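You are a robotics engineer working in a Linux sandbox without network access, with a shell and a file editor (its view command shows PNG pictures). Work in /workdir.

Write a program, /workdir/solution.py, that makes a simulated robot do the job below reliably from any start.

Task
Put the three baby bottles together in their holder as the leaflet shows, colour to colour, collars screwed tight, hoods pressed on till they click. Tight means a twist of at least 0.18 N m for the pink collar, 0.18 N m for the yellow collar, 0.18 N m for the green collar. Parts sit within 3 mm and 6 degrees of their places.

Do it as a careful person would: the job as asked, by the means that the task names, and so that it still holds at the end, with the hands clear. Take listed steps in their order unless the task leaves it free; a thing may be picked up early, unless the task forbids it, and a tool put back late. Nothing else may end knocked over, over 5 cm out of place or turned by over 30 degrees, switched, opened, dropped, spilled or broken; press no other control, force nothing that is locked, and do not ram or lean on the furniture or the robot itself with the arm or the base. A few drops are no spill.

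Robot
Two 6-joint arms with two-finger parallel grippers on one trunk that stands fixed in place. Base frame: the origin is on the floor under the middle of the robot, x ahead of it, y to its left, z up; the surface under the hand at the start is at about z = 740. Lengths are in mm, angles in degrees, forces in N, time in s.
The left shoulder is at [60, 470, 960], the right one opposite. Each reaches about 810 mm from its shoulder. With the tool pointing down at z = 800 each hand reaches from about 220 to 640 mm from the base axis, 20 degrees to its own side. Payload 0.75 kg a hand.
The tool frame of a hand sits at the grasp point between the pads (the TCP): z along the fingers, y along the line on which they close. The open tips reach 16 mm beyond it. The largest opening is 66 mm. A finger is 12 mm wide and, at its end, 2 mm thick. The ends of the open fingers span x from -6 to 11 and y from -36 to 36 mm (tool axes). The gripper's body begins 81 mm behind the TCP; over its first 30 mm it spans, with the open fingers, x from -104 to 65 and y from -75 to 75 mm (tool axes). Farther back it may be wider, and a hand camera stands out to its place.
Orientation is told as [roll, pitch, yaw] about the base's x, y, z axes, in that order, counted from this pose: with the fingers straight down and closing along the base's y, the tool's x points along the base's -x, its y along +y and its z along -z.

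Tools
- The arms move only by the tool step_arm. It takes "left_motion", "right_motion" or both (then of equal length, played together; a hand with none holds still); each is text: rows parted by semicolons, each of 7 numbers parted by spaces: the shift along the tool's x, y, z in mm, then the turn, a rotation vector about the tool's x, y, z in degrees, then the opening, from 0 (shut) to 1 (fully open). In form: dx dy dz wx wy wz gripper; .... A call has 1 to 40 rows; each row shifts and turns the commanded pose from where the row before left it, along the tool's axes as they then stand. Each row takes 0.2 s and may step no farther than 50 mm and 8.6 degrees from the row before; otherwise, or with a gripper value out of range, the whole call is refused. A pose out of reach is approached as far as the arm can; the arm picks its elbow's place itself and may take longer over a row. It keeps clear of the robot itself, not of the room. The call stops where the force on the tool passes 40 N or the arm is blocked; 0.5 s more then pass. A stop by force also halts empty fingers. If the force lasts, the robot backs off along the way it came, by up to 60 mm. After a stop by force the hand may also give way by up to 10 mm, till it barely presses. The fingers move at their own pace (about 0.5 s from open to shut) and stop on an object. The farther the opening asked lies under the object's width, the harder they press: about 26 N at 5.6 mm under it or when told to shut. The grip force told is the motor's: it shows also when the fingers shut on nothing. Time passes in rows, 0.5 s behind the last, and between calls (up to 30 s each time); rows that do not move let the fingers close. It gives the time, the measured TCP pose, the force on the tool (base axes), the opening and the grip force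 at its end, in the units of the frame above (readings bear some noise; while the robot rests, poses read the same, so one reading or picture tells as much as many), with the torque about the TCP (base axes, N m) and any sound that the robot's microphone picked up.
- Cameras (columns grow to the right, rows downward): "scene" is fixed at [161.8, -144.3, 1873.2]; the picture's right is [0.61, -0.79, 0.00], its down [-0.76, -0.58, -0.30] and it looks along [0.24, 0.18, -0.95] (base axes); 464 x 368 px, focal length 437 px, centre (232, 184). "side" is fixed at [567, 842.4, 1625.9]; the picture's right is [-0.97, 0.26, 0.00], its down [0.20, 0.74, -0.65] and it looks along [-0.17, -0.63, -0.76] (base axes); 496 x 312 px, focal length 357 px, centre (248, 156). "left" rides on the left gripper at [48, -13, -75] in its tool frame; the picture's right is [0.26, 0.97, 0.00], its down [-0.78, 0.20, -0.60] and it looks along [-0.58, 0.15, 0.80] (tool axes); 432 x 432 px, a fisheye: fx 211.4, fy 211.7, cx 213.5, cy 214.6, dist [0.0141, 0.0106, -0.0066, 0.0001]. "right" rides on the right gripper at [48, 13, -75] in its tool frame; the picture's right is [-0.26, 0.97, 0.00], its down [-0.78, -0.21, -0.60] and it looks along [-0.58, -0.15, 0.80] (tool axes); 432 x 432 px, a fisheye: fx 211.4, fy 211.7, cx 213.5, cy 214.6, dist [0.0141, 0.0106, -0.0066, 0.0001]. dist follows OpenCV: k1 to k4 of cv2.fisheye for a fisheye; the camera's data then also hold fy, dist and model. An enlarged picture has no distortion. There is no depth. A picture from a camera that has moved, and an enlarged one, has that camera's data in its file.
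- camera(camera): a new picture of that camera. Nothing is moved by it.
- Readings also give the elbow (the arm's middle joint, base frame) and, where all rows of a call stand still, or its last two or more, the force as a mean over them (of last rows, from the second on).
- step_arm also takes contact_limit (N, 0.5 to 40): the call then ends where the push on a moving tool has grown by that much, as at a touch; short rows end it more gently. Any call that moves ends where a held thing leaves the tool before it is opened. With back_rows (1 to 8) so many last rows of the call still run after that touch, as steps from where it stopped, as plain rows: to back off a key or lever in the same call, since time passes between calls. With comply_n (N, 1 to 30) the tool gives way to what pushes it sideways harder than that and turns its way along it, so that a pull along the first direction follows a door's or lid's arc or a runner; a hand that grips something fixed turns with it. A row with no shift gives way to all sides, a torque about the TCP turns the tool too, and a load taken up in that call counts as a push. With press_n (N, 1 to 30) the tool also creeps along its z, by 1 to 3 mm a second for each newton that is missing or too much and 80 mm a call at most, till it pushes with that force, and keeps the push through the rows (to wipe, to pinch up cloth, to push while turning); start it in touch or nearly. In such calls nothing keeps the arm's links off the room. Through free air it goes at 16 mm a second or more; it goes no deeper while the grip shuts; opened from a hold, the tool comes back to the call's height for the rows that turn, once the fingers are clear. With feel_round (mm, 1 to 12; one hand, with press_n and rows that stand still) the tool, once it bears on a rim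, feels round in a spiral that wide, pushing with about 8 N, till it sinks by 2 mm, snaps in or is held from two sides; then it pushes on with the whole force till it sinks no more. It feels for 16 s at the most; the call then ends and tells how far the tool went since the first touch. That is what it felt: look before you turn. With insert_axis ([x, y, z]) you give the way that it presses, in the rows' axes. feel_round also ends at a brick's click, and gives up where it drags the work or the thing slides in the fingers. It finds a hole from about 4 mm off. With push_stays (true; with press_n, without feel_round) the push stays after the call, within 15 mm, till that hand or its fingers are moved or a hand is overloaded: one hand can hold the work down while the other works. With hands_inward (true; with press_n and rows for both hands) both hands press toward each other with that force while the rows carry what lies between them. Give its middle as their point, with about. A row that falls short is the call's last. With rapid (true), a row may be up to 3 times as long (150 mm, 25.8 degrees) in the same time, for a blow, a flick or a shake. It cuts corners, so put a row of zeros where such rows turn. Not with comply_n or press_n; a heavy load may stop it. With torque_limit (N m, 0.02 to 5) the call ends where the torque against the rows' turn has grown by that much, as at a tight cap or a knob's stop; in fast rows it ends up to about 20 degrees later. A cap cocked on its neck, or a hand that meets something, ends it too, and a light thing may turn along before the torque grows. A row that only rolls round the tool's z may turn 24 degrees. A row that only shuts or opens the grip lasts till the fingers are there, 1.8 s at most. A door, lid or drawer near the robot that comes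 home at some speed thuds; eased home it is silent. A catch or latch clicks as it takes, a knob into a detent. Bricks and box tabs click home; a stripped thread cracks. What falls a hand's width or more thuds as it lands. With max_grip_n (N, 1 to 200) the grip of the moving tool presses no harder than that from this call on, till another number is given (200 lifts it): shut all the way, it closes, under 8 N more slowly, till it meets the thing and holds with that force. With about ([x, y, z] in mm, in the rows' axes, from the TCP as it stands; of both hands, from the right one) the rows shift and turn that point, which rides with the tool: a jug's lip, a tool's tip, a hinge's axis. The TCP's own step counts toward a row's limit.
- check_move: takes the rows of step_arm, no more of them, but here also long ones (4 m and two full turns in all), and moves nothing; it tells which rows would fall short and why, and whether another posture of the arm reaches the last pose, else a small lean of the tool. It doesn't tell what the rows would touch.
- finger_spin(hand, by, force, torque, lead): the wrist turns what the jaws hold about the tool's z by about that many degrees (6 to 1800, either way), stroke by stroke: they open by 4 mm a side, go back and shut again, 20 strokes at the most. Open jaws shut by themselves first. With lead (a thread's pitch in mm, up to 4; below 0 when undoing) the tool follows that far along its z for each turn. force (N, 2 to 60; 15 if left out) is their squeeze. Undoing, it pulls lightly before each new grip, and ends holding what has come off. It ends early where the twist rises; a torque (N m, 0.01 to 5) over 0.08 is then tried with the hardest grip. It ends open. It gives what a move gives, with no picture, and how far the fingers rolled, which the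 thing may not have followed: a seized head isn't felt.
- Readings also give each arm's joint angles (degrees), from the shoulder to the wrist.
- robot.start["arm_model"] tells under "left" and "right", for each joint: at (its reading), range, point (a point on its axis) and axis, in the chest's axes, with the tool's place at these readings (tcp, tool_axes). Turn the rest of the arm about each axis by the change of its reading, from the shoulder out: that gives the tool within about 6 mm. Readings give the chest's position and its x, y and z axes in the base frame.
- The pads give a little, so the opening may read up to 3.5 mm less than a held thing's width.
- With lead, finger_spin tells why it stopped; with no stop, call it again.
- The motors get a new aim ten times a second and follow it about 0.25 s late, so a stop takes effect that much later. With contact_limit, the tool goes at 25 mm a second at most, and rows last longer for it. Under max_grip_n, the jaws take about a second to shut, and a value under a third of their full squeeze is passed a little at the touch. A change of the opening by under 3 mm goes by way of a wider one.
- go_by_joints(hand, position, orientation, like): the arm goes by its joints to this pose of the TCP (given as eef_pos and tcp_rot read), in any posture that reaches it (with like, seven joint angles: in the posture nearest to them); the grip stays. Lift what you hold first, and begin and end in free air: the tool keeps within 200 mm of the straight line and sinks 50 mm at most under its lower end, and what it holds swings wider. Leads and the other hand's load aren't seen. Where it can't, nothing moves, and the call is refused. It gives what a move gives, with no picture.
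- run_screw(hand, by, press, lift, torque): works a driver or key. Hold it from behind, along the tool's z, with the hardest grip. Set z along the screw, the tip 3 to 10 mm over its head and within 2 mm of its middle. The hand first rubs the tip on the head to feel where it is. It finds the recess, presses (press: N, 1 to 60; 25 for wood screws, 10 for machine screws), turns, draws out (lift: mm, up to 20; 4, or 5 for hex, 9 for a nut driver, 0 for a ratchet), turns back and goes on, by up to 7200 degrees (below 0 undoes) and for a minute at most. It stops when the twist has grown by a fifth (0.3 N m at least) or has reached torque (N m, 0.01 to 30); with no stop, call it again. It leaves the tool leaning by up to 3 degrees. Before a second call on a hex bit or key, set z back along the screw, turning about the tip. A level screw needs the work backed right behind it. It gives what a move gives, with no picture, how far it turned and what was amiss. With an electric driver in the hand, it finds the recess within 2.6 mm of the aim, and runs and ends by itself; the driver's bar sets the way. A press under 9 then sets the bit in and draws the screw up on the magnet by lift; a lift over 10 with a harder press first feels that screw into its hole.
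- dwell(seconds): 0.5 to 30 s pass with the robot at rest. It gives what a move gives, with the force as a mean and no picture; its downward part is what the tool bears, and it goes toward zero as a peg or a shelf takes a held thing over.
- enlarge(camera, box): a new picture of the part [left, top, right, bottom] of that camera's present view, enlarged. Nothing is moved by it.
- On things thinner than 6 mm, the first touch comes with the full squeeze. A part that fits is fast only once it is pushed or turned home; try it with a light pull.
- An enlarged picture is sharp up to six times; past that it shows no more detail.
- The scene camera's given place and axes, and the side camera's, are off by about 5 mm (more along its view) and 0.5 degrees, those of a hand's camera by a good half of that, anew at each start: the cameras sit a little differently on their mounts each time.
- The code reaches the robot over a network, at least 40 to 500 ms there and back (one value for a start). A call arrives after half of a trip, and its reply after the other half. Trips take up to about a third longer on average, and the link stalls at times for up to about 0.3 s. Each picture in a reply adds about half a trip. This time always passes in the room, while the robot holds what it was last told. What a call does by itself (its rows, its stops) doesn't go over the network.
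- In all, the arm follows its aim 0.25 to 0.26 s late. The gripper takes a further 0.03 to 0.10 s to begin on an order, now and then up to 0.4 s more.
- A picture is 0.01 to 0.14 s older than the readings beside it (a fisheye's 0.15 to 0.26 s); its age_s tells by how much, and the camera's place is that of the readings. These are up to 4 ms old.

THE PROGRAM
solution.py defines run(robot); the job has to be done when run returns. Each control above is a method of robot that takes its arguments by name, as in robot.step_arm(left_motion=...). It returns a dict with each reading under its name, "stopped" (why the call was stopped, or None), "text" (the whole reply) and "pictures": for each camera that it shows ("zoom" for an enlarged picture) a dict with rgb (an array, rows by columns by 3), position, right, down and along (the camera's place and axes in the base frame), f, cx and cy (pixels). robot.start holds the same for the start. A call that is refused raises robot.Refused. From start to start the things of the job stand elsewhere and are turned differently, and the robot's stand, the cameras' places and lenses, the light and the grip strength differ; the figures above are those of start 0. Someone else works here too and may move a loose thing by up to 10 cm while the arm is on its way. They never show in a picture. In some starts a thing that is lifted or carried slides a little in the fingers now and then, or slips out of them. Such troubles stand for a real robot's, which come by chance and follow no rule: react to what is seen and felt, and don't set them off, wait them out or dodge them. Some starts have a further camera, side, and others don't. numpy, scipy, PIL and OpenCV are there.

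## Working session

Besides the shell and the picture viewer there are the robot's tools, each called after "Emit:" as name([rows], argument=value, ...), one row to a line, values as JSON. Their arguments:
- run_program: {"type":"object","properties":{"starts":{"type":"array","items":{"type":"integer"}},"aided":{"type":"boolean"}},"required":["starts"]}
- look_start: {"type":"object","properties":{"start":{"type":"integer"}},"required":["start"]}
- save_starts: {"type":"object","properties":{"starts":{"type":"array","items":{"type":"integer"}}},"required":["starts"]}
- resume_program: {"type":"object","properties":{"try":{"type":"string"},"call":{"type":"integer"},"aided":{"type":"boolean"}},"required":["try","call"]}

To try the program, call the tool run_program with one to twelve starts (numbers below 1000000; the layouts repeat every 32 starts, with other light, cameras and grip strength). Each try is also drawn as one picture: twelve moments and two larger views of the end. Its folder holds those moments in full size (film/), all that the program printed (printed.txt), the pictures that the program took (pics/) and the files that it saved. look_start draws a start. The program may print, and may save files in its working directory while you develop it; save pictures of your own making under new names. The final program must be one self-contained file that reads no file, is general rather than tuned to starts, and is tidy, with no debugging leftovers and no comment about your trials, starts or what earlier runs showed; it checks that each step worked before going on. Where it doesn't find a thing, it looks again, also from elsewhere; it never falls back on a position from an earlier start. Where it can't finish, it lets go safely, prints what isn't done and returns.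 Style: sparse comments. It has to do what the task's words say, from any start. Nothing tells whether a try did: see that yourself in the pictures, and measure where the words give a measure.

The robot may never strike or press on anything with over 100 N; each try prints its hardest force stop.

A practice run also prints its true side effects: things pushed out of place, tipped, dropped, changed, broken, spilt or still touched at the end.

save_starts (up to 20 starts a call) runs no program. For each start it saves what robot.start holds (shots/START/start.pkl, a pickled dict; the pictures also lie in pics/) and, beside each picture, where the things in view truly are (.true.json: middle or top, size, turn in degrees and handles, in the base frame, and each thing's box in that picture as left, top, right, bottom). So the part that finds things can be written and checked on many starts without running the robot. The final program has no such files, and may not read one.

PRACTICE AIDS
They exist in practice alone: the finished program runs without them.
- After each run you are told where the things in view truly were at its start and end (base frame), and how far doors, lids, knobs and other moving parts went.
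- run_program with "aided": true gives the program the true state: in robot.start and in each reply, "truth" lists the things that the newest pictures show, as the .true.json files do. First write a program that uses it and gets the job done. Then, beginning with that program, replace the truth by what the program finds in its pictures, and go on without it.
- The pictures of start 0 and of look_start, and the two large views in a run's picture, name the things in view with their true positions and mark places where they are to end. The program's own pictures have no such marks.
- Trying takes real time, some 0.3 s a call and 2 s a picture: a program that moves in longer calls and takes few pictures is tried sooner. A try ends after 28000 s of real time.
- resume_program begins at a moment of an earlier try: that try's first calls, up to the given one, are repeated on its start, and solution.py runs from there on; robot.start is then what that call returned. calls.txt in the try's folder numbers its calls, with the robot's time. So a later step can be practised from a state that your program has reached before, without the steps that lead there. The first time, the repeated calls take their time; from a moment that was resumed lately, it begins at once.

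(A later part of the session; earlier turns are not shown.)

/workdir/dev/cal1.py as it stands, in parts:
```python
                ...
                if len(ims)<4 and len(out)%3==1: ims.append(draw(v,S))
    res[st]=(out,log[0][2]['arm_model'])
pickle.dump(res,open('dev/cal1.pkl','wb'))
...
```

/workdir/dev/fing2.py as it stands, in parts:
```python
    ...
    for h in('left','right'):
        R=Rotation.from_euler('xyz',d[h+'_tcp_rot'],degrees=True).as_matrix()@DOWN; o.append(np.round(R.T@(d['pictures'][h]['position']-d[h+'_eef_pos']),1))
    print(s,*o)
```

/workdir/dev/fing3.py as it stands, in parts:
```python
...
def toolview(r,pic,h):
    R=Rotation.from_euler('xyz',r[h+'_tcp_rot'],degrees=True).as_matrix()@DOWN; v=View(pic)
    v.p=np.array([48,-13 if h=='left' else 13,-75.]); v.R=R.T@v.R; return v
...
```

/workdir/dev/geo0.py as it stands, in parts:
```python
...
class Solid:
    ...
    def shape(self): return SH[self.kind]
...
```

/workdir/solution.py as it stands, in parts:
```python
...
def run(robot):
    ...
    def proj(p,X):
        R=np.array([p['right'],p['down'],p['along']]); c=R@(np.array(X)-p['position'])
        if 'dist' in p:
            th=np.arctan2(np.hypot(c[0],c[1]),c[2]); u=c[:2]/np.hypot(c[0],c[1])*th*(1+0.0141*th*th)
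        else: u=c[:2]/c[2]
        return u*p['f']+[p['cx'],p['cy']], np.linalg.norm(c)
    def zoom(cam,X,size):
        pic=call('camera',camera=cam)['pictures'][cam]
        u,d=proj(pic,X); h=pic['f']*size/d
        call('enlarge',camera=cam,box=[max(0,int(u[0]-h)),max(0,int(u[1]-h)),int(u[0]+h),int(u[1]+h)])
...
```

```bash
cd /workdir; mkdir -p src; cat > src/a_geo.py <<'E'
"""Assemble three baby bottles in their holder: bottles, vent tubes, teats, collars, hoods."""
import itertools

import cv2
import numpy as np
from scipy import ndimage
from scipy.spatial.transform import Rotation

TABLE = 740.0
UP = np.array([0.0, 0.0, 1.0])
DOWN = np.diag([-1.0, 1.0, -1.0])
COLOURS = ('pink', 'yellow', 'green')


# ---------------------------------------------------------------- geometry

def unit(v):
    return v / (np.linalg.norm(v, axis=-1, keepdims=True) + 1e-12)


def norm(v):
    return np.linalg.norm(v, axis=-1)


def ramp(x, lo, hi):
    return np.clip((x - lo) / (hi - lo), 0, 1)


def turn(v):
    """Rotation matrix of a rotation vector in degrees."""
    return Rotation.from_rotvec(np.radians(v)).as_matrix()


def turn_of(R):
    return np.degrees(Rotation.from_matrix(R).as_rotvec())


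def rot_y(a):
    return turn(np.multiply.outer(a, [0.0, 1.0, 0.0]))


def rot_z(a):
    return turn(np.multiply.outer(a, UP))


def angle(a, b):
    return np.degrees(np.arccos(np.clip(np.sum(a * b, -1), -1, 1)))


def align(a, b):
    """The shortest rotation that takes direction a to direction b."""
    axis = np.cross(a, b)
    if norm(axis) < 1e-6:
        axis = np.cross(a, [0.6, 0.8, 0.0])
    return turn(unit(axis) * angle(a, b))


def heading(a):
    return np.array([np.cos(np.radians(a)), np.sin(np.radians(a)), 0.0])


def bearing(v):
    return np.degrees(np.arctan2(v[..., 1], v[..., 0]))


class Shape:
    """A solid of revolution; the profile (r, z) runs from the axis outward, up and back."""

    def __init__(self, profile):
        self.profile = p = np.array(profile, float)
        self.sides = np.roll(p, -1, 0) - p
        self.normals = unit(self.sides[:, ::-1] * [1, -1])
        self.radius, self.height = p.max(0)
        self.span = np.hypot(self.radius, self.height / 2)
        mask = np.zeros((int(self.height * 4) + 9, int(self.radius * 4) + 9), np.uint8)
        corners = np.where(p[:, :1] == 0, p - [2, 0], p) + [0, 1]
        cv2.fillPoly(mask, [np.round(corners * 64).astype(np.int32)], 1, shift=4)
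        self.mask = cv2.erode(mask, np.ones((3, 3), np.uint8)) > 0
        field = np.pad(mask[::4, ::4] > 0, ((60, 60), (0, 60)))
        self.field = ndimage.distance_transform_edt(~field) - ndimage.distance_transform_edt(field)

    def contains(self, P):
        i = np.clip((P[..., 2] + 1) * 4 + 0.5, 0, self.mask.shape[0] - 1).astype(int)
        j = np.clip(np.hypot(P[..., 0], P[..., 1]) * 4 + 0.5, 0, self.mask.shape[1] - 1).astype(int)
        return self.mask[i, j]

    def distance(self, P):
        i = np.clip(P[..., 2] + 61.5, 0, self.field.shape[0] - 1).astype(int)
        j = np.clip(np.hypot(P[..., 0], P[..., 1]) + 0.5, 0, self.field.shape[1] - 1).astype(int)
        return self.field[i, j]

    def outline(self, eye, step):
        """Rows of point, tangent and outward normal along the contours seen from eye."""
        rho, facing = np.hypot(eye[0], eye[1]) + 1e-6, np.arctan2(eye[1], eye[0])
        rows = []
        for (r, z), side, before, n in zip(self.profile, self.sides, np.roll(self.normals, 1, 0), self.normals):
            if r > 0 and before[0] * n[1] > before[1] * n[0]:
                a = np.linspace(0, 2 * np.pi, max(12, int(2 * np.pi * r / step)), endpoint=False)
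                sight = np.c_[rho * np.cos(a) - r, np.full(len(a), eye[2] - z)]
                a = a[(sight @ before) * (sight @ n) < 0] + facing
                c, s, one, m = np.cos(a), np.sin(a), np.ones(len(a)), before + n
                rows.append(np.c_[r * c, r * s, z * one, -s, c, 0 * one, m[0] * c, m[0] * s, m[1] * one])
            count = int(norm(side) / step + 0.5)
            if n[0] > 0.05 and count:
                limb = (n[0] * r - n[1] * (eye[2] - z)) / (n[0] * rho)
                q = [r, z] + side * ((np.arange(count) + 0.5) / count)[:, None]
                for a in facing + np.arccos(limb) * np.array([1, -1]) if abs(limb) < 1 else ():
                    plane = np.array([[np.cos(a), np.sin(a), 0], UP])
                    rows.append(np.c_[q @ plane, np.tile(np.r_[side @ plane, n @ plane], (count, 1))])
        return np.vstack(rows)


SHAPES = {
    'ring': Shape([(0, 12), (33, 12), (33, 36.5), (32, 37.8), (29, 37.8), (27.8, 36.2), (27.8, 13), (0, 13)]),
    'bottle': Shape([(0, 0), (25, 0), (27, 2), (27, 75), (25.5, 81), (20.5, 87), (20, 92), (20, 99),
                     (19.3, 104), (17, 104), (17, 88), (0, 88)]),
    'vent': Shape([(0, 0), (4.4, 0), (4.4, 39), (14.5, 48), (14.5, 54), (19.4, 54), (19.4, 63), (9, 63),
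                   (9, 68), (0, 68)]),
    'teat': Shape([(0, 0), (19.5, 0), (19.5, 2.5), (13.5, 2.5), (13.7, 11), (11.9, 17), (7.9, 21), (5.3, 25),
                   (5.2, 29), (5.7, 33.3), (4.2, 36.8), (0, 38.2)]),
    'collar': Shape([(22, 0), (26.8, 0), (27, 14.5), (25, 17.5), (23, 17.5), (23, 23.5), (21.8, 24.8),
                     (14.6, 24.8), (14.6, 22.5), (22, 22.5)]),
    'hood': Shape([(0, 0), (26.5, 0), (26.5, 28), (24.3, 38.6), (19.2, 45.3), (13.9, 47.4), (8, 48.7), (0, 49)]),
}
RING_PITCH = 88.0


class Solid:
    """A shape with a colour at a pose; p is the middle of its foot."""

    def __init__(self, kind, colour, p, R=None):
        self.kind, self.colour, self.shape = kind, colour, SHAPES[kind]
        self.p = np.array(p, float)
        self.R = np.eye(3) if R is None else R

    @property
    def axis(self):
        return self.R[:, 2]

    @property
    def middle(self):
        return self.p + self.axis * self.shape.height / 2

    @property
    def tint(self):
        return {'bottle': 'white', 'vent': 'blue', 'teat': 'amber'}.get(self.kind, self.colour)

    def at(self, p, R=None):
        return Solid(self.kind, self.colour, p, self.R if R is None else R)

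    def distance(self, X):
        return self.shape.distance((X - self.p) @ self.R)

    def hides(self, X, eye):
        span = self.shape.span
        sight = unit(eye - X)
        t = np.sum((self.middle - X) * sight, 1)
        near = (norm(X + t[:, None] * sight - self.middle) < span) & (t > -span)
        if near.any():
            ts = np.maximum(t[near, None] + np.linspace(-span, span, int(span * 1.5)), 1.5)
            near[near] = self.shape.contains((X[near, None] + ts[..., None] * sight[near, None] - self.p) @ self.R).any(1)
        return near
E
cat > src/b_view.py <<'E'


# ---------------------------------------------------------------- pictures

def likeness(c, tint):
    """How much RGB values (0 to 1) look like a tint, from 0 to 1."""
    R, G, B = c[..., 0], c[..., 1], c[..., 2]
    S = R + G + B + 0.06
    if tint == 'green':
        return ramp((G - np.maximum(R, B)) / S, 0.0, 0.06)
    if tint == 'blue':
        return ramp((B - R) / S, 0.13, 0.22)
    if tint == 'pink':
        return ramp((R - G) / S, 0.06, 0.12) * ramp((B - G) / (np.abs(R - G) + 0.02), -0.25, -0.05)
    if tint == 'yellow':
        return ramp((G - B) / S, 0.14, 0.21) * ramp((R - G) / S, -0.06, 0.0)
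    if tint == 'amber':
        return ramp((G - B) / S, 0.12, 0.18) * ramp((R - G) / S, 0.02, 0.07) * ramp(R, 0.15, 0.35)
    if tint == 'white':
        return ramp(np.abs(R - B) / S, 0.17, 0.10) * ramp(S, 0.6, 1.0)
    return ramp(c.max(-1), 0.3, 0.18) * ramp(np.ptp(c, axis=-1), 0.09, 0.05)


class View:
    """A picture with its camera, pinhole or fisheye."""

    def __init__(self, picture):
        self.rgb = picture['rgb'].astype(np.float32) / 255
        self.p = np.array(picture['position'], float)
        u, _, vt = np.linalg.svd(np.array([picture['right'], picture['down'], picture['along']], float).T)
        self.R = u @ vt
        self.dist = picture.get('dist')
        self.f = np.array([picture['f'], picture.get('fy', picture['f'])])
        self.c = np.array([picture['cx'], picture['cy']]) - (0.5 if self.dist is None else 0.0)
        self.blind = np.zeros(self.rgb.shape[:2], np.uint8)
        if self.dist is not None:
            self.blind[:] = 1
            cv2.circle(self.blind, (int(self.c[0]), int(self.c[1])), int(self.f[0] * 1.08), 0, -1)

    def project(self, X):
        c = (X - self.p) @ self.R
        if self.dist is None:
            return c[..., :2] / np.maximum(c[..., 2:], 1e-3) * self.f + self.c
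        r = norm(c[..., :2])[..., None] + 1e-9
        t = np.minimum(np.arctan2(r, c[..., 2:]), 1.6)
        return c[..., :2] / r * t * np.polyval([*self.dist[::-1], 1], t * t) * self.f + self.c

    def sees(self, uv):
        h, w = self.blind.shape
        u, v = np.clip(uv[..., 0], 0, w - 1).astype(int), np.clip(uv[..., 1], 0, h - 1).astype(int)
        return (u > 2) & (v > 2) & (u < w - 4) & (v < h - 4) & (self.blind[v, u] == 0)

    def pixel_size(self, X):
        return norm(X - self.p) / self.f[0]

    def contour(self, rows):
        """Pixels and outward picture normals of outline rows."""
        X = rows[:, :3]
        uv = self.project(X)
        n = unit(self.project(X + 0.1 * unit(rows[:, 3:6])) - uv)[:, ::-1] * [1, -1]
        outward = self.project(X + 0.1 * unit(rows[:, 6:])) - uv
        return X, uv, n * np.sign(np.sum(n * outward, 1))[:, None]

    def outline(self, solid, others):
        step = max(1.2, 2.5 * self.pixel_size(solid.middle))
        rows = solid.shape.outline((self.p - solid.p) @ solid.R, step)
        rows = (rows.reshape(-1, 3) @ solid.R.T).reshape(-1, 9) + np.r_[solid.p, np.zeros(6)]
        rows = rows[self.sees(self.project(rows[:, :3]))]
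        sight = unit(solid.middle - self.p)
        for other in [solid] + [o for o in others if o is not solid]:
            offset = other.middle - self.p
            if len(rows) and norm(np.cross(offset, sight)) < solid.shape.span * 1.6 + other.shape.span:
                rows = rows[~other.hides(rows[:, :3], self.p)]
        return self.contour(rows)

    def edges(self, X, uv, n, tint, reach):
        """For each contour point: pixels to the nearest fitting edge, its strength, and pixels per mm."""
        s = np.arange(-reach - 2, reach + 2.01, 0.5)
        line = (uv[:, None] + s[None, :, None] * n[:, None]).astype(np.float32)
        c = np.clip(cv2.remap(self.rgb, line[..., 0], line[..., 1], cv2.INTER_CUBIC), 0, 1)
        s, inner, outer = s[4:-4], c[:, :-8], c[:, 8:]
        step = norm(c[:, 6:-2] - c[:, 2:-6])
        contrast = step / (0.15 + (inner + outer).mean(2))
        score = np.minimum(contrast, 0.5 + 0.1 * contrast) * np.exp(-0.5 * (s / reach) ** 2)
        score *= (0.05 + likeness(inner, tint)) * (1.15 - likeness(outer, tint))
        peak = (step[:, 1:-1] >= step[:, :-2]) & (step[:, 1:-1] > step[:, 2:])
        score = score[:, 1:-1] * peak
        k, i = np.arange(len(uv)), score.argmax(1)
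        a, b, c = step[k, i], step[k, i + 1], step[k, i + 2]
        offset = s[i + 1] + 0.5 * np.clip(0.5 * (a - c) / (a - 2 * b + c - 1e-9), -0.5, 0.5)
        slope = np.stack([np.sum((self.project(X + 0.05 * e) - uv) * n, 1) / 0.05 for e in np.eye(3)], 1)
        return offset, ramp(score[k, i], 0.02, 0.15), slope


def robust_step(J, offset, weight, information, pull, reach):
    """One Gauss-Newton step that discounts stray edges; gives the step, the information and the misfits."""
    x = np.zeros(J.shape[1])
    for scale in (reach, reach / 2, reach / 4):
        misfit = offset - J @ x
        w = weight / (1 + (misfit / max(scale, 0.8)) ** 2) ** 2
        H = J.T @ (J * w[:, None]) + information
        x = np.linalg.solve(H, J.T @ (w * offset) + pull)
    return x, H, offset - J @ x


def point_weight(count):
    """Errors along one outline are alike, so many points count for no more than a few dozen."""
    return min(1.0, 40 / count) / 0.4 ** 2


def fit(views, solid, others, shift, tilt=0.0, reaches=(8, 5, 3, 2, 2), pivot=None):
    """Move a copy of solid onto its edges in the views, about as far as shift (mm) and tilt (degrees) allow.

    Gives the copy, the share of its outline that lies on edges, and the number of outline points.
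    """
    solid = solid.at(solid.p)
    pivot = solid.shape.height / 2 if pivot is None else pivot
    information = np.diag(1 / np.r_[np.ones(3) * shift, np.ones(3) * tilt + 1e-3, 0.3] ** 2)
    total = np.zeros(7)
    for reach in reaches:
        centre = solid.p + solid.axis * pivot
        found = []
        for view in views:
            X, uv, n = view.outline(solid, others)
            if len(X) > 5:
                offset, strength, slope = view.edges(X, uv, n, solid.tint, reach)
                found.append(np.c_[slope, np.radians(np.cross(X - centre, slope)), np.ones(len(X)), offset, strength])
        if not found:
            return solid, 0.0, 0
        J, offset, strength = np.split(np.vstack(found), [7, 8], axis=1)
        offset, strength = offset[:, 0], strength[:, 0]
        x, _, misfit = robust_step(J, offset, strength * point_weight(len(J)), information, -information @ total, reach)
        total[:6] += x[:6]
        solid.R = turn(x[3:6]) @ solid.R
        solid.p = centre + x[:3] - solid.axis * pivot
    return solid, float(np.mean(strength * (np.abs(misfit) < 1.2))), len(J)


class Filter:
    """One Gaussian estimate of all calibrations and of the parts' places."""

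    def __init__(self):
        self.x, self.P = np.zeros(0), np.zeros((0, 0))

    def add(self, value, sigma):
        index = len(self.x) + np.arange(len(sigma))
        self.x = np.r_[self.x, np.zeros(len(sigma))]
        self.P = np.pad(self.P, (0, len(sigma)))
        self.reset(index, value, sigma)
        return index

    def reset(self, index, value, sigma):
        self.x[index] = value
        self.P[index, :] = self.P[:, index] = 0
        self.P[index, index] = np.square(sigma)

    def loosen(self, index, ways):
        """Admit unknown motion of the entries; each row of ways is one way of moving."""
        self.P[np.ix_(index, index)] += ways.T @ ways
E
cat > src/c_arm.py <<'E'


# ---------------------------------------------------------------- arms

UPPER_ARM, FOREARM, HAND, CRANK = 305.9, 300.0, 200.0, 11.31
JOINT_LO = np.array([-150, -95, 26, -100, 20, -168])
JOINT_HI = np.array([150, 67, 168, 100, 120, 168])
OPEN = 66.0
TIP_X, TIP_Z = 3.2, 15.3
CAMERA_PLAY = np.array([0.35, 0.35, 0.35, 0.08, 0.08, 0.08])


class Trouble(Exception):
    """A step did not work."""


def finger_edges(width):
    """Outline rows of both fingertips in the tool frame."""
    rows = []
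    for a, b, normal, count in (((7, 0, 15), (-0.7, 0, 15), (0, -1, 1), 6),
                                ((-2.3, 0, 12), (-10.1, 0, -25), (-1, -1, 0), 12),
                                ((8.6, 2.7, 12), (13.4, 12.8, -12), (1, 0, 1), 12)):
        points = np.linspace(a, b, count) + [0, width / 2, 0]
        rows.append(np.c_[points, np.tile(np.r_[np.subtract(b, a), normal], (count, 1))])
    rows = np.vstack(rows)
    return np.vstack([rows, rows * np.tile([1, -1, 1], 3)])


def finger_slices():
    """(z, least x, greatest x, thickness) down a finger."""
    return [(15.3, -1.7, 8, 1.5), (5, -3.8, 10, 6), (-8, -6.5, 12.7, 11.5), (-22, -9.5, 15.5, 17),
            (-40, -13, 21, 25), (-55, -16, 32, 36), (-78, -16, 32, 36)]


def hand_points(width):
    """Points on the fingers, the gripper's body, its motor and the wrist, in the tool frame."""
    points = [(x, side * (width / 2 + t), z) for z, lo, hi, thick in finger_slices()
              for x in (lo, (lo + hi) / 2, hi) for t in (0, thick) for side in (1, -1)]
    points += itertools.product((-30, 0, 30), (-75, -50, -25, 0, 25, 50, 75), (-81, -105))
    points += itertools.product((45, 65), (-30, 0, 30), (-72, -105))
    points += itertools.product((-104, -80, -55), (-25, 0, 25), (-95, -130))
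    points += itertools.product((-35, 35), (-40, 40), (-150, -200))
    return np.array(points, float)


class Arm:
    """One arm: its kinematics, its calibration against the cameras, and motion that allows for joint friction."""

    def __init__(self, robot, side, estimate):
        self.robot, self.side, self.estimate = robot, side, estimate
        self.sign = 1 if side == 'left' else -1
        self.shoulder = np.round(np.add(robot.start['arm_model'][side]['point'][1], robot.start['chest position']), -1)
        # joint offsets, sag, base shift and lean, camera shift and turn
        sigma = [1.2, 0.8, 0.8, 3, 2, 3.5] + [0.3, 0.3, 0.2] + [5, 5, 3, 0.3, 0.3] + [3, 3, 3, 0.25, 0.25, 0.25]
        self.index = estimate.add(0, sigma)
        self.grip, self.held, self.slack = 1.0, None, np.zeros(6)
        self.read(robot.start)
        picture = View(robot.start['pictures'][side])
        self.mount = np.array([48, -12.5 * self.sign, -75]), self.forward(self.q)[1].T @ picture.R

    # kinematics as the motors read them

    def chain(self, q):
        """Joint axes, points on them, and the tool's pose."""
        base = rot_z(q[0])
        fore = base @ rot_y(q[1] + q[2])
        wrist = fore @ rot_z(q[3]) @ rot_y(q[4])
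        elbow = self.shoulder + UPPER_ARM * (base @ rot_y(q[1] + CRANK))[:, 2]
        centre = elbow + FOREARM * fore[:, 2]
        axes = np.array([UP, base[:, 1], base[:, 1], fore[:, 2], wrist[:, 1], wrist[:, 2]])
        points = np.array([self.shoulder, self.shoulder, elbow, centre, centre, centre])
        return axes, points, centre + HAND * wrist[:, 2], wrist @ rot_z(q[5])

    def forward(self, q):
        return self.chain(q)[2:]

    def inverse(self, p, R):
        w = p - HAND * R[..., 2] - self.shoulder
        reach, lean = norm(w), angle(unit(w), UP)
        bend = np.arccos(np.clip((reach ** 2 - UPPER_ARM ** 2 - FOREARM ** 2) / (2 * UPPER_ARM * FOREARM), -1, 1))
        upper = lean - np.degrees(np.arctan2(FOREARM * np.sin(bend), UPPER_ARM + FOREARM * np.cos(bend)))
        fore = upper + np.degrees(bend)
        M = np.swapaxes(rot_z(bearing(w)) @ rot_y(fore), -1, -2) @ R
        wrist = np.arctan2(M[..., 1, 2], M[..., 0, 2]), np.arccos(M[..., 2, 2]), np.arctan2(M[..., 2, 1], -M[..., 2, 0])
        return np.stack([bearing(w), upper - CRANK, fore - upper + CRANK, *np.degrees(wrist)], -1)

    # kinematics as they truly are

    @staticmethod
    def loads(q):
        upper, fore, hand = np.sin(np.radians([q[..., 1] + CRANK, q[..., 1] + q[..., 2], q[..., 1] + q[..., 2] + q[..., 4]]))
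        return np.stack([upper + 0.6 * fore + 0.2 * hand, fore + 0.3 * hand, hand], -1)

    def joint_error(self, q, k):
        error = np.zeros_like(q) + k[:6]
        error[..., [1, 2, 4]] += k[6:9] * self.loads(q)
        return error

    def pose_at(self, q, k=None):
        k = self.estimate.x[self.index] if k is None else k
        p, R = self.forward(q + self.joint_error(q, k))
        lean = turn([k[12], k[13], 0])
        return self.shoulder + k[9:12] + lean @ (p - self.shoulder), lean @ R

    def pose(self):
        return self.pose_at(self.q)

    def joints_for(self, p, R):
        k = self.estimate.x[self.index]
        lean = turn([k[12], k[13], 0])
        q = self.inverse(self.shoulder + (p - self.shoulder - k[9:12]) @ lean, lean.T @ R)
        return q - self.joint_error(q, k)

    def margin(self, p, R):
        """Degrees left to the nearest joint limit; below zero where the pose is out of reach."""
        q = self.joints_for(p, R)
        return np.minimum(q - JOINT_LO, JOINT_HI - q).min(-1)

    def camera(self, k):
        """The camera's pose, and how it shifts and turns with each calibration entry."""
        p, R = self.pose_at(self.q, k)
        eye = p + R @ (self.mount[0] + k[14:17])
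        axes, points, _, _ = self.chain(self.q + self.joint_error(self.q, k))
        joints = np.c_[np.radians(np.cross(axes, eye - points)), axes]
        level, none = np.eye(3)[:2], np.zeros((3, 3))
        ways = np.vstack([joints, joints[[1, 2, 4]] * self.loads(self.q)[:, None], np.c_[np.eye(3), none],
                          np.c_[np.radians(np.cross(level, eye - self.shoulder)), level], np.c_[R.T, none], np.c_[none, R.T]])
        return eye, R @ turn(k[17:20]) @ self.mount[1], ways.T

    # motion

    def read(self, reply):
        self.reply = reply
        R = Rotation.from_euler('xyz', reply[self.side + '_tcp_rot'], degrees=True).as_matrix() @ DOWN
        self.q = self.inverse(np.array(reply[self.side + '_eef_pos']), R)
        self.width = reply[self.side + '_width']
        return reply

    def aim(self, q, slack):
        """The command under which the joints come to rest at q; slack is the way each last moved."""
        reach = UPPER_ARM * np.sin(np.radians(q[1] + CRANK)) + FOREARM * np.sin(np.radians(q[1] + q[2]))
        sag = np.array([0, 0.21 - 0.00275 * reach, -0.47, 0, 0, 0])
        return q + sag + slack * np.array([0.1, 0.0017 * reach, 0.44, 0.18, 0.22, 0.15])

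    def send(self, rows, **options):
        text = ';'.join(' '.join('%.3f' % v for v in row) for row in rows)
        return self.read(self.robot.step_arm(**{self.side + '_motion': text}, **options))

    def follow(self, path, rest=0, **options):
        """Run along joint positions, one a row; gives the reason if the arm was stopped."""
        rows, slacks, last, slack = [], [], self.q, self.slack
        p, R = self.forward(self.aim(last, slack))
        for q in path:
            slack = np.where(np.abs(q - last) > 0.02, np.sign(q - last), slack)
            p1, R1 = self.forward(self.aim(q, slack))
            parts = int(max(norm(p1 - p) / 49, norm(turn_of(R.T @ R1)) / 8.5)) + 1
            part = turn_of(R.T @ R1) / parts
            for i in range(parts):
                rows.append([*((R @ turn(part * i)).T @ (p1 - p) / parts), *part, self.grip])
                slacks.append(slack)
            p, R, last = p1, R1, q
        rows += [[0, 0, 0, 0, 0, 0, self.grip]] * rest
        slacks += [slack] * rest
        for i in range(0, len(rows), 40):
            stopped = self.send(rows[i:i + 40], **options)['stopped']
            self.slack = slacks[i:i + 40][-1]
            if stopped:
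                note('stopped:', stopped, self.reply[self.side + '_contact_force'])  #DBG
                return stopped
        return None

    def line(self, p, R, pace=20.0, start=None):
        """Joint positions along a straight line of the true tool."""
        p0, R0 = start or self.pose()
        swing = turn_of(R @ R0.T)
        count = int(max(norm(p - p0) / pace, norm(swing) / 6)) + 1
        s = np.arange(1, count + 1)[:, None] / count
        return list(self.joints_for(p0 + s * (p - p0), turn(s * swing) @ R0))

    def settle(self, p, R, within=0.7, tries=5):
        """Creep onto a pose; gives the distance that is left."""
        goal = self.joints_for(p, R)
        for attempt in range(tries + 1):
            p1, R1 = self.pose()
            left = norm(p1 - p)
            if attempt == tries or (left < within and norm(turn_of(R @ R1.T)) < within):
                note('settled', attempt, np.round(p1 - p, 1), np.round(turn_of(R1 @ R.T), 1))  #DBG
                return left
            off = np.abs(goal - self.q) > within * np.array([0.06, 0.07, 0.09, 0.2, 0.17, 0.5])
            self.follow([np.where(off, goal, self.q)])

    def set_grip(self, opening, **options):
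        self.grip = float(np.clip(opening / OPEN, 0, 1))
        return self.send([[0, 0, 0, 0, 0, 0, self.grip]], **options)

    def cover(self, view):
        """Mark the pixels that this hand's own fingers hide."""
        p, R = self.pose()
        slices = finger_slices()
        for side, pair in itertools.product((1, -1), zip(slices, slices[1:])):
            corners = [(x, side * (self.width / 2 + t), z) for z, lo, hi, thick in pair for x in (lo, hi) for t in (0, thick)]
            hull = cv2.convexHull(np.round(view.project(p + np.array(corners) @ R.T)).astype(np.int32))
            cv2.fillConvexPoly(view.blind, hull, 1)
        view.blind[int(view.c[1] + 0.8 * view.f[1]):] = 1
        view.blind = cv2.dilate(view.blind, np.ones((5, 5), np.uint8))
E
cat > src/d_world.py <<'E'


# ---------------------------------------------------------------- what stands where

class Part(Solid):
    """A solid whose place is part of the estimate."""

    def __init__(self, estimate, solid):
        self.estimate, self.index = estimate, estimate.add(0, [1, 1, 1])
        super().__init__(solid.kind, solid.colour, solid.p, solid.R)
        self.state = 'loose'

    @property
    def p(self):
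        return self.estimate.x[self.index]

    @p.setter
    def p(self, value):
        self.estimate.x[self.index] = value

    def put(self, solid, sigma):
        self.R = solid.R
        self.estimate.reset(self.index, solid.p, sigma)

    def __str__(self):
        return ' '.join(filter(None, (self.colour, self.kind)))


class FixedCamera:
    def __init__(self, picture, estimate):
        view = View(picture)
        self.p, self.R = view.p, view.R
        self.index = estimate.add(0, [6, 6, 9, 0.5, 0.5, 0.5])

    def camera(self, k):
        return self.p + k[:3], turn(k[3:]) @ self.R, np.eye(6)


class World:
    def __init__(self, robot):
        self.robot, self.estimate = robot, Filter()
        self.arms = [Arm(robot, side, self.estimate) for side in ('left', 'right')]
        self.scene = FixedCamera(robot.start['pictures']['scene'], self.estimate)
        self.parts = []

    def standing(self):
        return [part for part in self.parts if part.state in ('loose', 'fitted')]

    def place_view(self, view, source):
        view.p, view.R, _ = source.camera(self.estimate.x[source.index])

    def find_fingers(self, arm, view):
        """Calibrate the camera's place on the gripper by the fingertips in its picture."""
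        estimate, index = self.estimate, arm.index[14:20]
        before, information = estimate.x.copy(), np.linalg.inv(estimate.P)
        for reach in (14, 10, 7, 5, 3, 2, 2):
            self.place_view(view, arm)
            p, R = arm.pose()
            rows = (finger_edges(arm.width).reshape(-1, 3) @ R.T).reshape(-1, 9) + np.r_[p, np.zeros(6)]
            X, uv, n = view.contour(rows)
            offset, strength, slope = view.edges(X, uv, n, 'black', reach)
            J = np.zeros((len(X), len(before)))
            J[:, index] = -np.c_[slope @ R, np.radians(np.cross(X - view.p, slope)) @ R]
            x, H, misfit = robust_step(J, offset, strength * 0.5, information, information @ (before - estimate.x), reach)
            estimate.x += x
        support = np.mean(strength * (np.abs(misfit) < 1.2))
        note('fingers', arm.side, round(support, 2), np.round(estimate.x[index], 2))  #DBG
        if support > 0.55:
            estimate.P = np.linalg.inv(H)
        else:
            estimate.x[:] = before
        return support > 0.55

    def rough_turn(self, view, parts):
        """The turn of the camera that best lays the coloured parts over their colours."""
        spots = {'ring': (31, 37), 'collar': (19, 24), 'hood': (15, 35), 'vent': (13, 62)}
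        best = np.zeros(3)
        around = np.array([heading(a) for a in range(0, 360, 45)])
        marks = [(part.tint, part.p + (around * spots[part.kind][0] + UP * spots[part.kind][1]) @ part.R.T)
                 for part in parts if part.kind in spots]
        maps = {tint: cv2.GaussianBlur(likeness(view.rgb, tint), (0, 0), 2) for tint, _ in marks}
        for step, count in ((1.5, 6), (0.5, 3)):
            turns = best + step * np.array(list(itertools.product(range(-count, count + 1), repeat=3)))
            back, score = turn(-turns), -0.01 * norm(turns) ** 2
            for tint, X in marks:
                uv = view.project(np.einsum('kij,nj->kni', back, X - view.p) + view.p).astype(np.float32)
                score = score + cv2.remap(maps[tint], uv[..., 0].copy(), uv[..., 1].copy(), cv2.INTER_LINEAR).sum(1)
            best = turns[np.argmax(score)]
        return best

    def adjust(self, view, source, parts, others, reaches, first_turn):
        """Fit the estimate to the parts' edges in one picture; gives the information and each part's support."""
        estimate, size = self.estimate, len(self.estimate.x)
        before = estimate.x.copy()
        information = np.zeros((size + 6 + len(parts),) * 2)
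        information[:size, :size] = np.linalg.inv(estimate.P)
        extra = np.arange(size, len(information))
        play = CAMERA_PLAY if isinstance(source, Arm) else CAMERA_PLAY / 4
        information[extra, extra] = 1 / np.r_[play, np.full(len(parts), 0.3)] ** 2
        wobble = np.r_[np.zeros(3), first_turn]
        for reach in reaches:
            eye, R, ways = source.camera(estimate.x[source.index])
            view.p, view.R = eye + wobble[:3], turn(wobble[3:]) @ R
            blocks, owners = [], []
            for i, part in enumerate(parts):
                X, uv, n = view.outline(part, others)
                if len(X) >= 12:
                    offset, strength, slope = view.edges(X, uv, n, part.tint, reach)
                    J = np.zeros((len(X), len(information)))
                    J[:, size:size + 6] = -np.c_[slope, np.radians(np.cross(X - view.p, slope))]
                    J[:, source.index] = J[:, size:size + 6] @ ways
                    J[:, part.index], J[:, size + 6 + i] = slope, 1
                    blocks.append(np.c_[J, offset, strength, strength * point_weight(len(X))])
                    owners += [i] * len(X)
            if not blocks:
                return None, {}
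            rows, owners = np.vstack(blocks), np.array(owners)
            pull = information @ np.r_[before - estimate.x, -wobble, np.zeros(len(parts))]
            x, H, misfit = robust_step(rows[:, :-3], rows[:, -3], rows[:, -1], information, pull, reach)
            estimate.x += x[:size]
            wobble += x[size:size + 6]
        eye, R, _ = source.camera(estimate.x[source.index])
        view.p, view.R = eye + wobble[:3], turn(wobble[3:]) @ R
        on_edge = rows[:, -2] * (np.abs(misfit) < 1.2)
        return H, {parts[i]: (on_edge[owners == i].mean(), np.sum(owners == i)) for i in set(owners)}

    def observe(self, view, source, hiding=()):
        """Update the estimate from one picture; gives the support of each part that should be in it."""
        estimate = self.estimate
        self.place_view(view, source)
        others = self.standing() + list(hiding)
        parts = [part for part in self.standing() if view.pixel_size(part.middle) < 3.6]
        ways = source.camera(estimate.x[source.index])[2][3:]
        doubt = np.sqrt(np.trace(ways @ estimate.P[np.ix_(source.index, source.index)] @ ways.T))
        first_turn = self.rough_turn(view, parts) if doubt > 1.2 else np.zeros(3)
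        reaches = (9, 7, 5, 3, 2, 2) if doubt > 0.4 else (6, 4, 2, 2)
        before, supports = estimate.x.copy(), {}
        for _ in range(3):
            H, support = self.adjust(view, source, parts, others, reaches, first_turn)
            supports.update(support)
            parts = [part for part in support if support[part][0] > 0.4]
            if len(parts) == len(support) and len(parts) >= (4 if doubt > 1.2 else 1):
                estimate.P = np.linalg.inv(H)[:len(before), :len(before)]
                break
            estimate.x[:] = before
        else:
            self.place_view(view, source)
        note('seen', round(doubt, 2), ' '.join('%s%s:%.2f/%d' % ((k.colour or ' ')[0], k.kind[0], *v) for k, v in supports.items()))  #DBG
        return supports

    def look(self, arm):
        reply = self.robot.camera(camera=arm.side)
        view = View(reply['pictures'][arm.side])
        self.place_view(view, arm)
        arm.cover(view)
        return view
E
cat > dev/dbg.py <<'E'


import pickle, time
LOG = []
_f = open('trace.txt', 'w')
np.set_printoptions(precision=1, suppress=True, linewidth=200)
def note(*a):
    print('[%d]' % Tap.n, *a, file=_f, flush=True)
class Tap:
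    n = 0
    truth = None
    def __init__(self, robot):
        self._r = robot; self.start = robot.start; self.Refused = robot.Refused
        Tap.truth = robot.start.get('truth')
        self._log = open('log.pkl', 'wb'); pickle.dump(('start', {}, robot.start), self._log)
    def __getattr__(self, name):
        def call(**k):
            r = getattr(self._r, name)(**k); Tap.n += 1
            if r.get('truth'): Tap.truth = r['truth']
            pickle.dump((name, k, r), self._log); self._log.flush()
            odd = [l for l in r['text'].split('\n') if not l.startswith(('t:', 'left_', 'right_', 'chest', 'left joints', 'right joints', 'taken')) and 'it has an f' not in l]
            if odd: note('  >>', name, ' | '.join(odd))
            return r
        return call
def true_solids(truth=None):
    out = []
    for t in truth or Tap.truth:
        n = t['name']; c = np.array(t['centre'], float); col = n.replace('-', ' ').split()[0]
        if 'holder' in n:
            out += [Solid('ring', col, c - [0, 0, 19] + heading(t['yaw']) * k * RING_PITCH) for col, k in (('pink', -1), ('yellow', 0), ('green', 1))]
            continue
        kind = [k for k in SHAPES if k in n][0]
        s = Solid(kind, col if col in COLOURS else None, c - UP * SHAPES[kind].height / 2); s.tilt = t['tilt']; s.yaw = t['yaw']; out.append(s)
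    for s in out:
        if abs(s.p[2] - TABLE) < 0.8: s.p[2] = TABLE
    return out
def truth_near(p, r=45):
    return [(t['name'].replace('-banded feeding', ''), t['centre'], t['yaw'], t['tilt']) for t in Tap.truth or [] if norm(np.array(t['centre'][:2]) - p[:2]) < r or 'holder' in t['name']]
def sketch(view, solids, name, scale=2):
    im = cv2.resize((view.rgb[..., ::-1] ** 0.8 * 255).astype(np.uint8), None, fx=scale, fy=scale, interpolation=cv2.INTER_CUBIC)
    b = cv2.resize(view.blind, None, fx=scale, fy=scale, interpolation=cv2.INTER_NEAREST)
    im[cv2.morphologyEx(b, cv2.MORPH_GRADIENT, np.ones((2, 2))) > 0] = (90, 0, 90)
    for s in solids:
        for u in view.outline(s, solids)[1]:
            cv2.circle(im, tuple(np.round((u + 0.5) * scale - 0.5).astype(int)), 1, (255, 255, 0) if s.kind != 'vent' else (0, 0, 255), -1)
    cv2.imwrite('v%04d_%s.jpg' % (Tap.n, name.replace(' ', '_')), im)
E
cat > dev/exp1.py <<'E'


GRIP = {'bottle': (97, 7, 40), 'vent': (59, 3.5, 39), 'teat': (9, 4.5, 27), 'collar': (9, 6.5, 54), 'hood': (18, 9, 53)}
def swing(arm, p, R):
    q = arm.joints_for(p, R); n = int(max(np.abs(q - arm.q) / [3.5, 4, 4, 6, 6, 7])) + 2
    s = np.arange(1, n + 1) / n
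    return arm.follow([arm.q + (q - arm.q) * x for x in s], rest=1)
def tool(arm, p, tilt=0, yaw=0):
    return rot_z(bearing(p - arm.shoulder)) @ rot_y(-tilt) @ rot_z(yaw) @ DOWN
def calibrate(w, arm):
    for i, (p, tilt, yaw) in enumerate((([400, 200, 950], 0, 0), ([400, 300, 950], 0, -70), ([450, 350, 950], 0, 70), ([350, 150, 930], -10, 40))):
        p = np.array(p, float) * [1, arm.sign, 1]
        swing(arm, p, tool(arm, p, tilt, yaw)); v = w.look(arm)
        if i < 2: w.find_fingers(arm, v)
        w.observe(v, arm); sketch(v, w.standing(), 'cal')
    note(np.round(w.estimate.x[arm.index], 2))
def inhand(w, arm, v):
    p, R = arm.pose(); part, hp, hR = arm.held
    s, sup, n = fit([v], Solid(part.kind, part.colour, p + R @ hp, R @ hR), [], 2.5, 2.5, pivot=GRIP[part.kind][0])
    note('inhand', round(sup, 2), n, 'moved', R.T @ (s.p - p) - hp, 'tilt', turn_of(align(hR[:, 2], R.T @ s.axis)), 'mid', s.middle, truth_near(s.p, 25))
    arm.held = part, R.T @ (s.p - p), R.T @ s.R
    return s
def pick(w, arm, part, tilt=0, yaw=0):
    h, d, wd = GRIP[part.kind]; R = tool(arm, part.p, tilt, yaw)
    def at(): return part.p + UP * h - R @ [TIP_X if part.kind != 'collar' else 0.8, 0, TIP_Z - d]
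    up = part.shape.height - h + d
    p, R0 = arm.pose(); arm.follow(arm.line(np.r_[p[:2], max(p[2], 940)], R0))
    swing(arm, np.r_[at()[:2], 940], R)
    arm.follow(arm.line(at() + UP * (up + 25), R), rest=1)
    v = w.look(arm); sup = w.observe(v, arm); sketch(v, w.standing(), 'pre')
    note('pick', part, part.p, truth_near(part.p, 110))
    if sup.get(part, (0,))[0] < 0.4:
        part.p = min(true_solids(), key=lambda s: norm(s.p - part.p) + 1000 * (s.kind != part.kind)).p
        return pick(w, arm, part, tilt, yaw)
    arm.follow(arm.line(at(), R, 8)); arm.settle(at(), R)
    p, R = arm.pose()
    r = arm.set_grip(0); note('grip', r[arm.side + '_width'], r[arm.side + '_finger_force'], 'moved', arm.pose()[0] - p)
    p, R = arm.pose(); part.state = 'held'
    hp = R.T @ (part.p - p); hp[1] -= (hp + h * R.T @ part.axis)[1]
    arm.held = part, hp, R.T @ part.R
    arm.follow(arm.line(p + UP * 20, R, 8), rest=1)
    v = w.look(arm); s = inhand(w, arm, v); sketch(v, w.standing() + [s], 'held')
    arm.follow(arm.line(np.r_[p[:2], 965], R))
def put(w, arm, base, dz, above, yaw=0, limit=8):
    part = arm.held[0]
    def at(lift):
        _, hp, hR = arm.held
        R = align(R0 @ hR[:, 2], UP) @ R0
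        return base.p + UP * (dz + lift) - R @ hp, R
    R0 = tool(arm, base.p, 0, yaw)
    p, R = at(above + 10); swing(arm, np.r_[p[:2], max(p[2], 960)], R)
    arm.follow(arm.line(p, R), rest=1)
    v = w.look(arm); s = inhand(w, arm, v); w.observe(v, arm, [s]); sketch(v, w.standing() + [s], 'over')
    arm.follow(arm.line(*at(above), 5)); arm.settle(*at(above), 0.6)
    v = w.look(arm); s = inhand(w, arm, v); sketch(v, w.standing() + [s], 'near')
    note('base', base.p, 'F', arm.reply[arm.side + '_contact_force'])
    st = arm.follow(arm.line(*at(-12), 3), contact_limit=limit)
    note('down', st, arm.pose()[0] - at(0)[0], 'F', arm.reply[arm.side + '_contact_force'])
    v = w.look(arm); s = inhand(w, arm, v); sketch(v, w.standing() + [s], 'down')
    return s
def release(w, arm, s, opening=66):
    part = arm.held[0]; arm.held = None
    p0 = arm.pose()[0]; arm.set_grip(opening); p, R = arm.pose(); note('opened, moved', p - p0)
    arm.follow(arm.line(p + UP * 50, R, 10), rest=1)
    part.put(s.at(s.p, np.eye(3)), [2, 2, 2]); part.state = 'fitted'
    v = w.look(arm); w.observe(v, arm); sketch(v, w.standing(), 'after'); note('released', part, part.p, truth_near(part.p))
    side(w, part.p + UP * 20)
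def side(w, X):
    v = View(w.robot.start['pictures']['side']); u = v.project(X)
    w.robot.enlarge(camera='side', box=[int(u[0] - 41), int(u[1] - 26), int(u[0] + 41), int(u[1] + 26)])
def setup(robot):
    robot = Tap(robot); w = World(robot)
    for s in true_solids():
        part = Part(w.estimate, s); part.put(s, [4, 4, 0.3]); w.parts.append(part)
    return w
def get(w, kind, colour=None, near=None):
    return min((p for p in w.parts if p.kind == kind and p.colour == colour), key=lambda p: 0 if near is None else norm(p.p[:2] - near))
def run(robot):
    w = setup(robot); L, Rr = w.arms
    p = np.array([250, -550, 1000.]); swing(Rr, p, tool(Rr, p))
    calibrate(w, L)
    note([(str(a), a.p - b.p) for a, b in zip(w.parts, true_solids(robot.start['truth']))])
    ring, bottle = get(w, 'ring', 'yellow'), get(w, 'bottle', 'yellow')
    pick(w, L, bottle); s = put(w, L, ring, 12, 30); release(w, L, s)
    pick(w, L, get(w, 'vent', None, [408, 425])); s = put(w, L, bottle, 50, 58); release(w, L, s)
    pick(w, L, get(w, 'teat', None, [299, 206])); s = put(w, L, bottle, 113, 10); release(w, L, s)
    pick(w, L, get(w, 'collar', 'yellow')); s = put(w, L, bottle, 94, 62); side(w, s.p)
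    note('calls', Tap.n)
E
cat > dev/build.sh <<'E'
#!/bin/bash
# build.sh [experiment file]
cd /workdir
cat src/*.py dev/dbg.py ${1:-dev/main_dbg.py} > solution.py; python3 -m py_compile solution.py
E
chmod +x dev/build.sh; dev/build.sh dev/exp1.py
```

```text
(no output)
```

Emit:
run_program(starts=[3], aided=true)

```text
start 3: the program ran to its end; ended at 149 s after 112 calls; force stops 0; side effects: feed collar yellow is still touched; picture: runs/009_start3/film.png
truly, at the start (base frame, mm): bottle holder middle [520.0, 300.0, 759.0], turned -90.0 degrees; pink-banded feeding bottle middle [440.0, 640.0, 792.0], turned 46.0 degrees; vent tube middle [341.0, 634.0, 774.0], turned -70.0 degrees; teat middle [494.0, -146.0, 759.0], turned 48.0 degrees; yellow-banded feeding bottle middle [467.0, 762.0, 792.0], turned -67.0 degrees; vent tube middle [675.0, 649.0, 774.0], turned -110.0 degrees; teat middle [299.0, 206.0, 759.0], turned 64.0 degrees; green-banded feeding bottle middle [407.0, 508.0, 792.0], turned -76.0 degrees; vent tube middle [408.0, 425.0, 774.0], turned 153.0 degrees; teat middle [479.0, -29.0, 759.0], turned 120.0 degrees; pink collar middle [592.0, -60.0, 752.0], turned 99.0 degrees; pink hood middle [500.0, 89.0, 764.0], turned 1.0 degrees; yellow collar middle [350.0, 303.0, 752.0], turned -15.0 degrees; yellow hood middle [405.0, -1.0, 764.0], turned -13.0 degrees; green collar middle [381.0, 215.0, 752.0], turned 51.0 degrees; green hood middle [632.0, 183.0, 764.0], turned 73.0 degrees
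truly, at the end (base frame, mm): bottle holder middle [520.0, 300.0, 759.0], turned -90.0 degrees; pink-banded feeding bottle middle [440.0, 640.0, 792.0], turned 46.0 degrees; vent tube middle [341.0, 634.0, 774.0], turned -70.0 degrees; teat middle [494.0, -146.0, 759.0], turned 48.0 degrees; yellow-banded feeding bottle middle [521.0, 300.0, 804.0], turned -123.0 degrees; vent tube middle [675.0, 649.0, 774.0], turned -110.0 degrees; teat middle [520.0, 299.0, 883.0], turned 90.0 degrees; green-banded feeding bottle middle [407.0, 508.0, 792.0], turned -76.0 degrees; vent tube middle [520.0, 300.0, 834.0], turned 138.0 degrees; teat middle [479.0, -29.0, 759.0], turned 120.0 degrees; pink collar middle [592.0, -60.0, 752.0], turned 99.0 degrees; pink hood middle [500.0, 89.0, 764.0], turned 1.0 degrees; yellow collar middle [519.0, 300.0, 879.0], turned -5.0 degrees; yellow hood middle [405.0, -1.0, 764.0], turned -13.0 degrees; green collar middle [381.0, 215.0, 752.0], turned 51.0 degrees; green hood middle [632.0, 183.0, 764.0], turned 73.0 degrees
```

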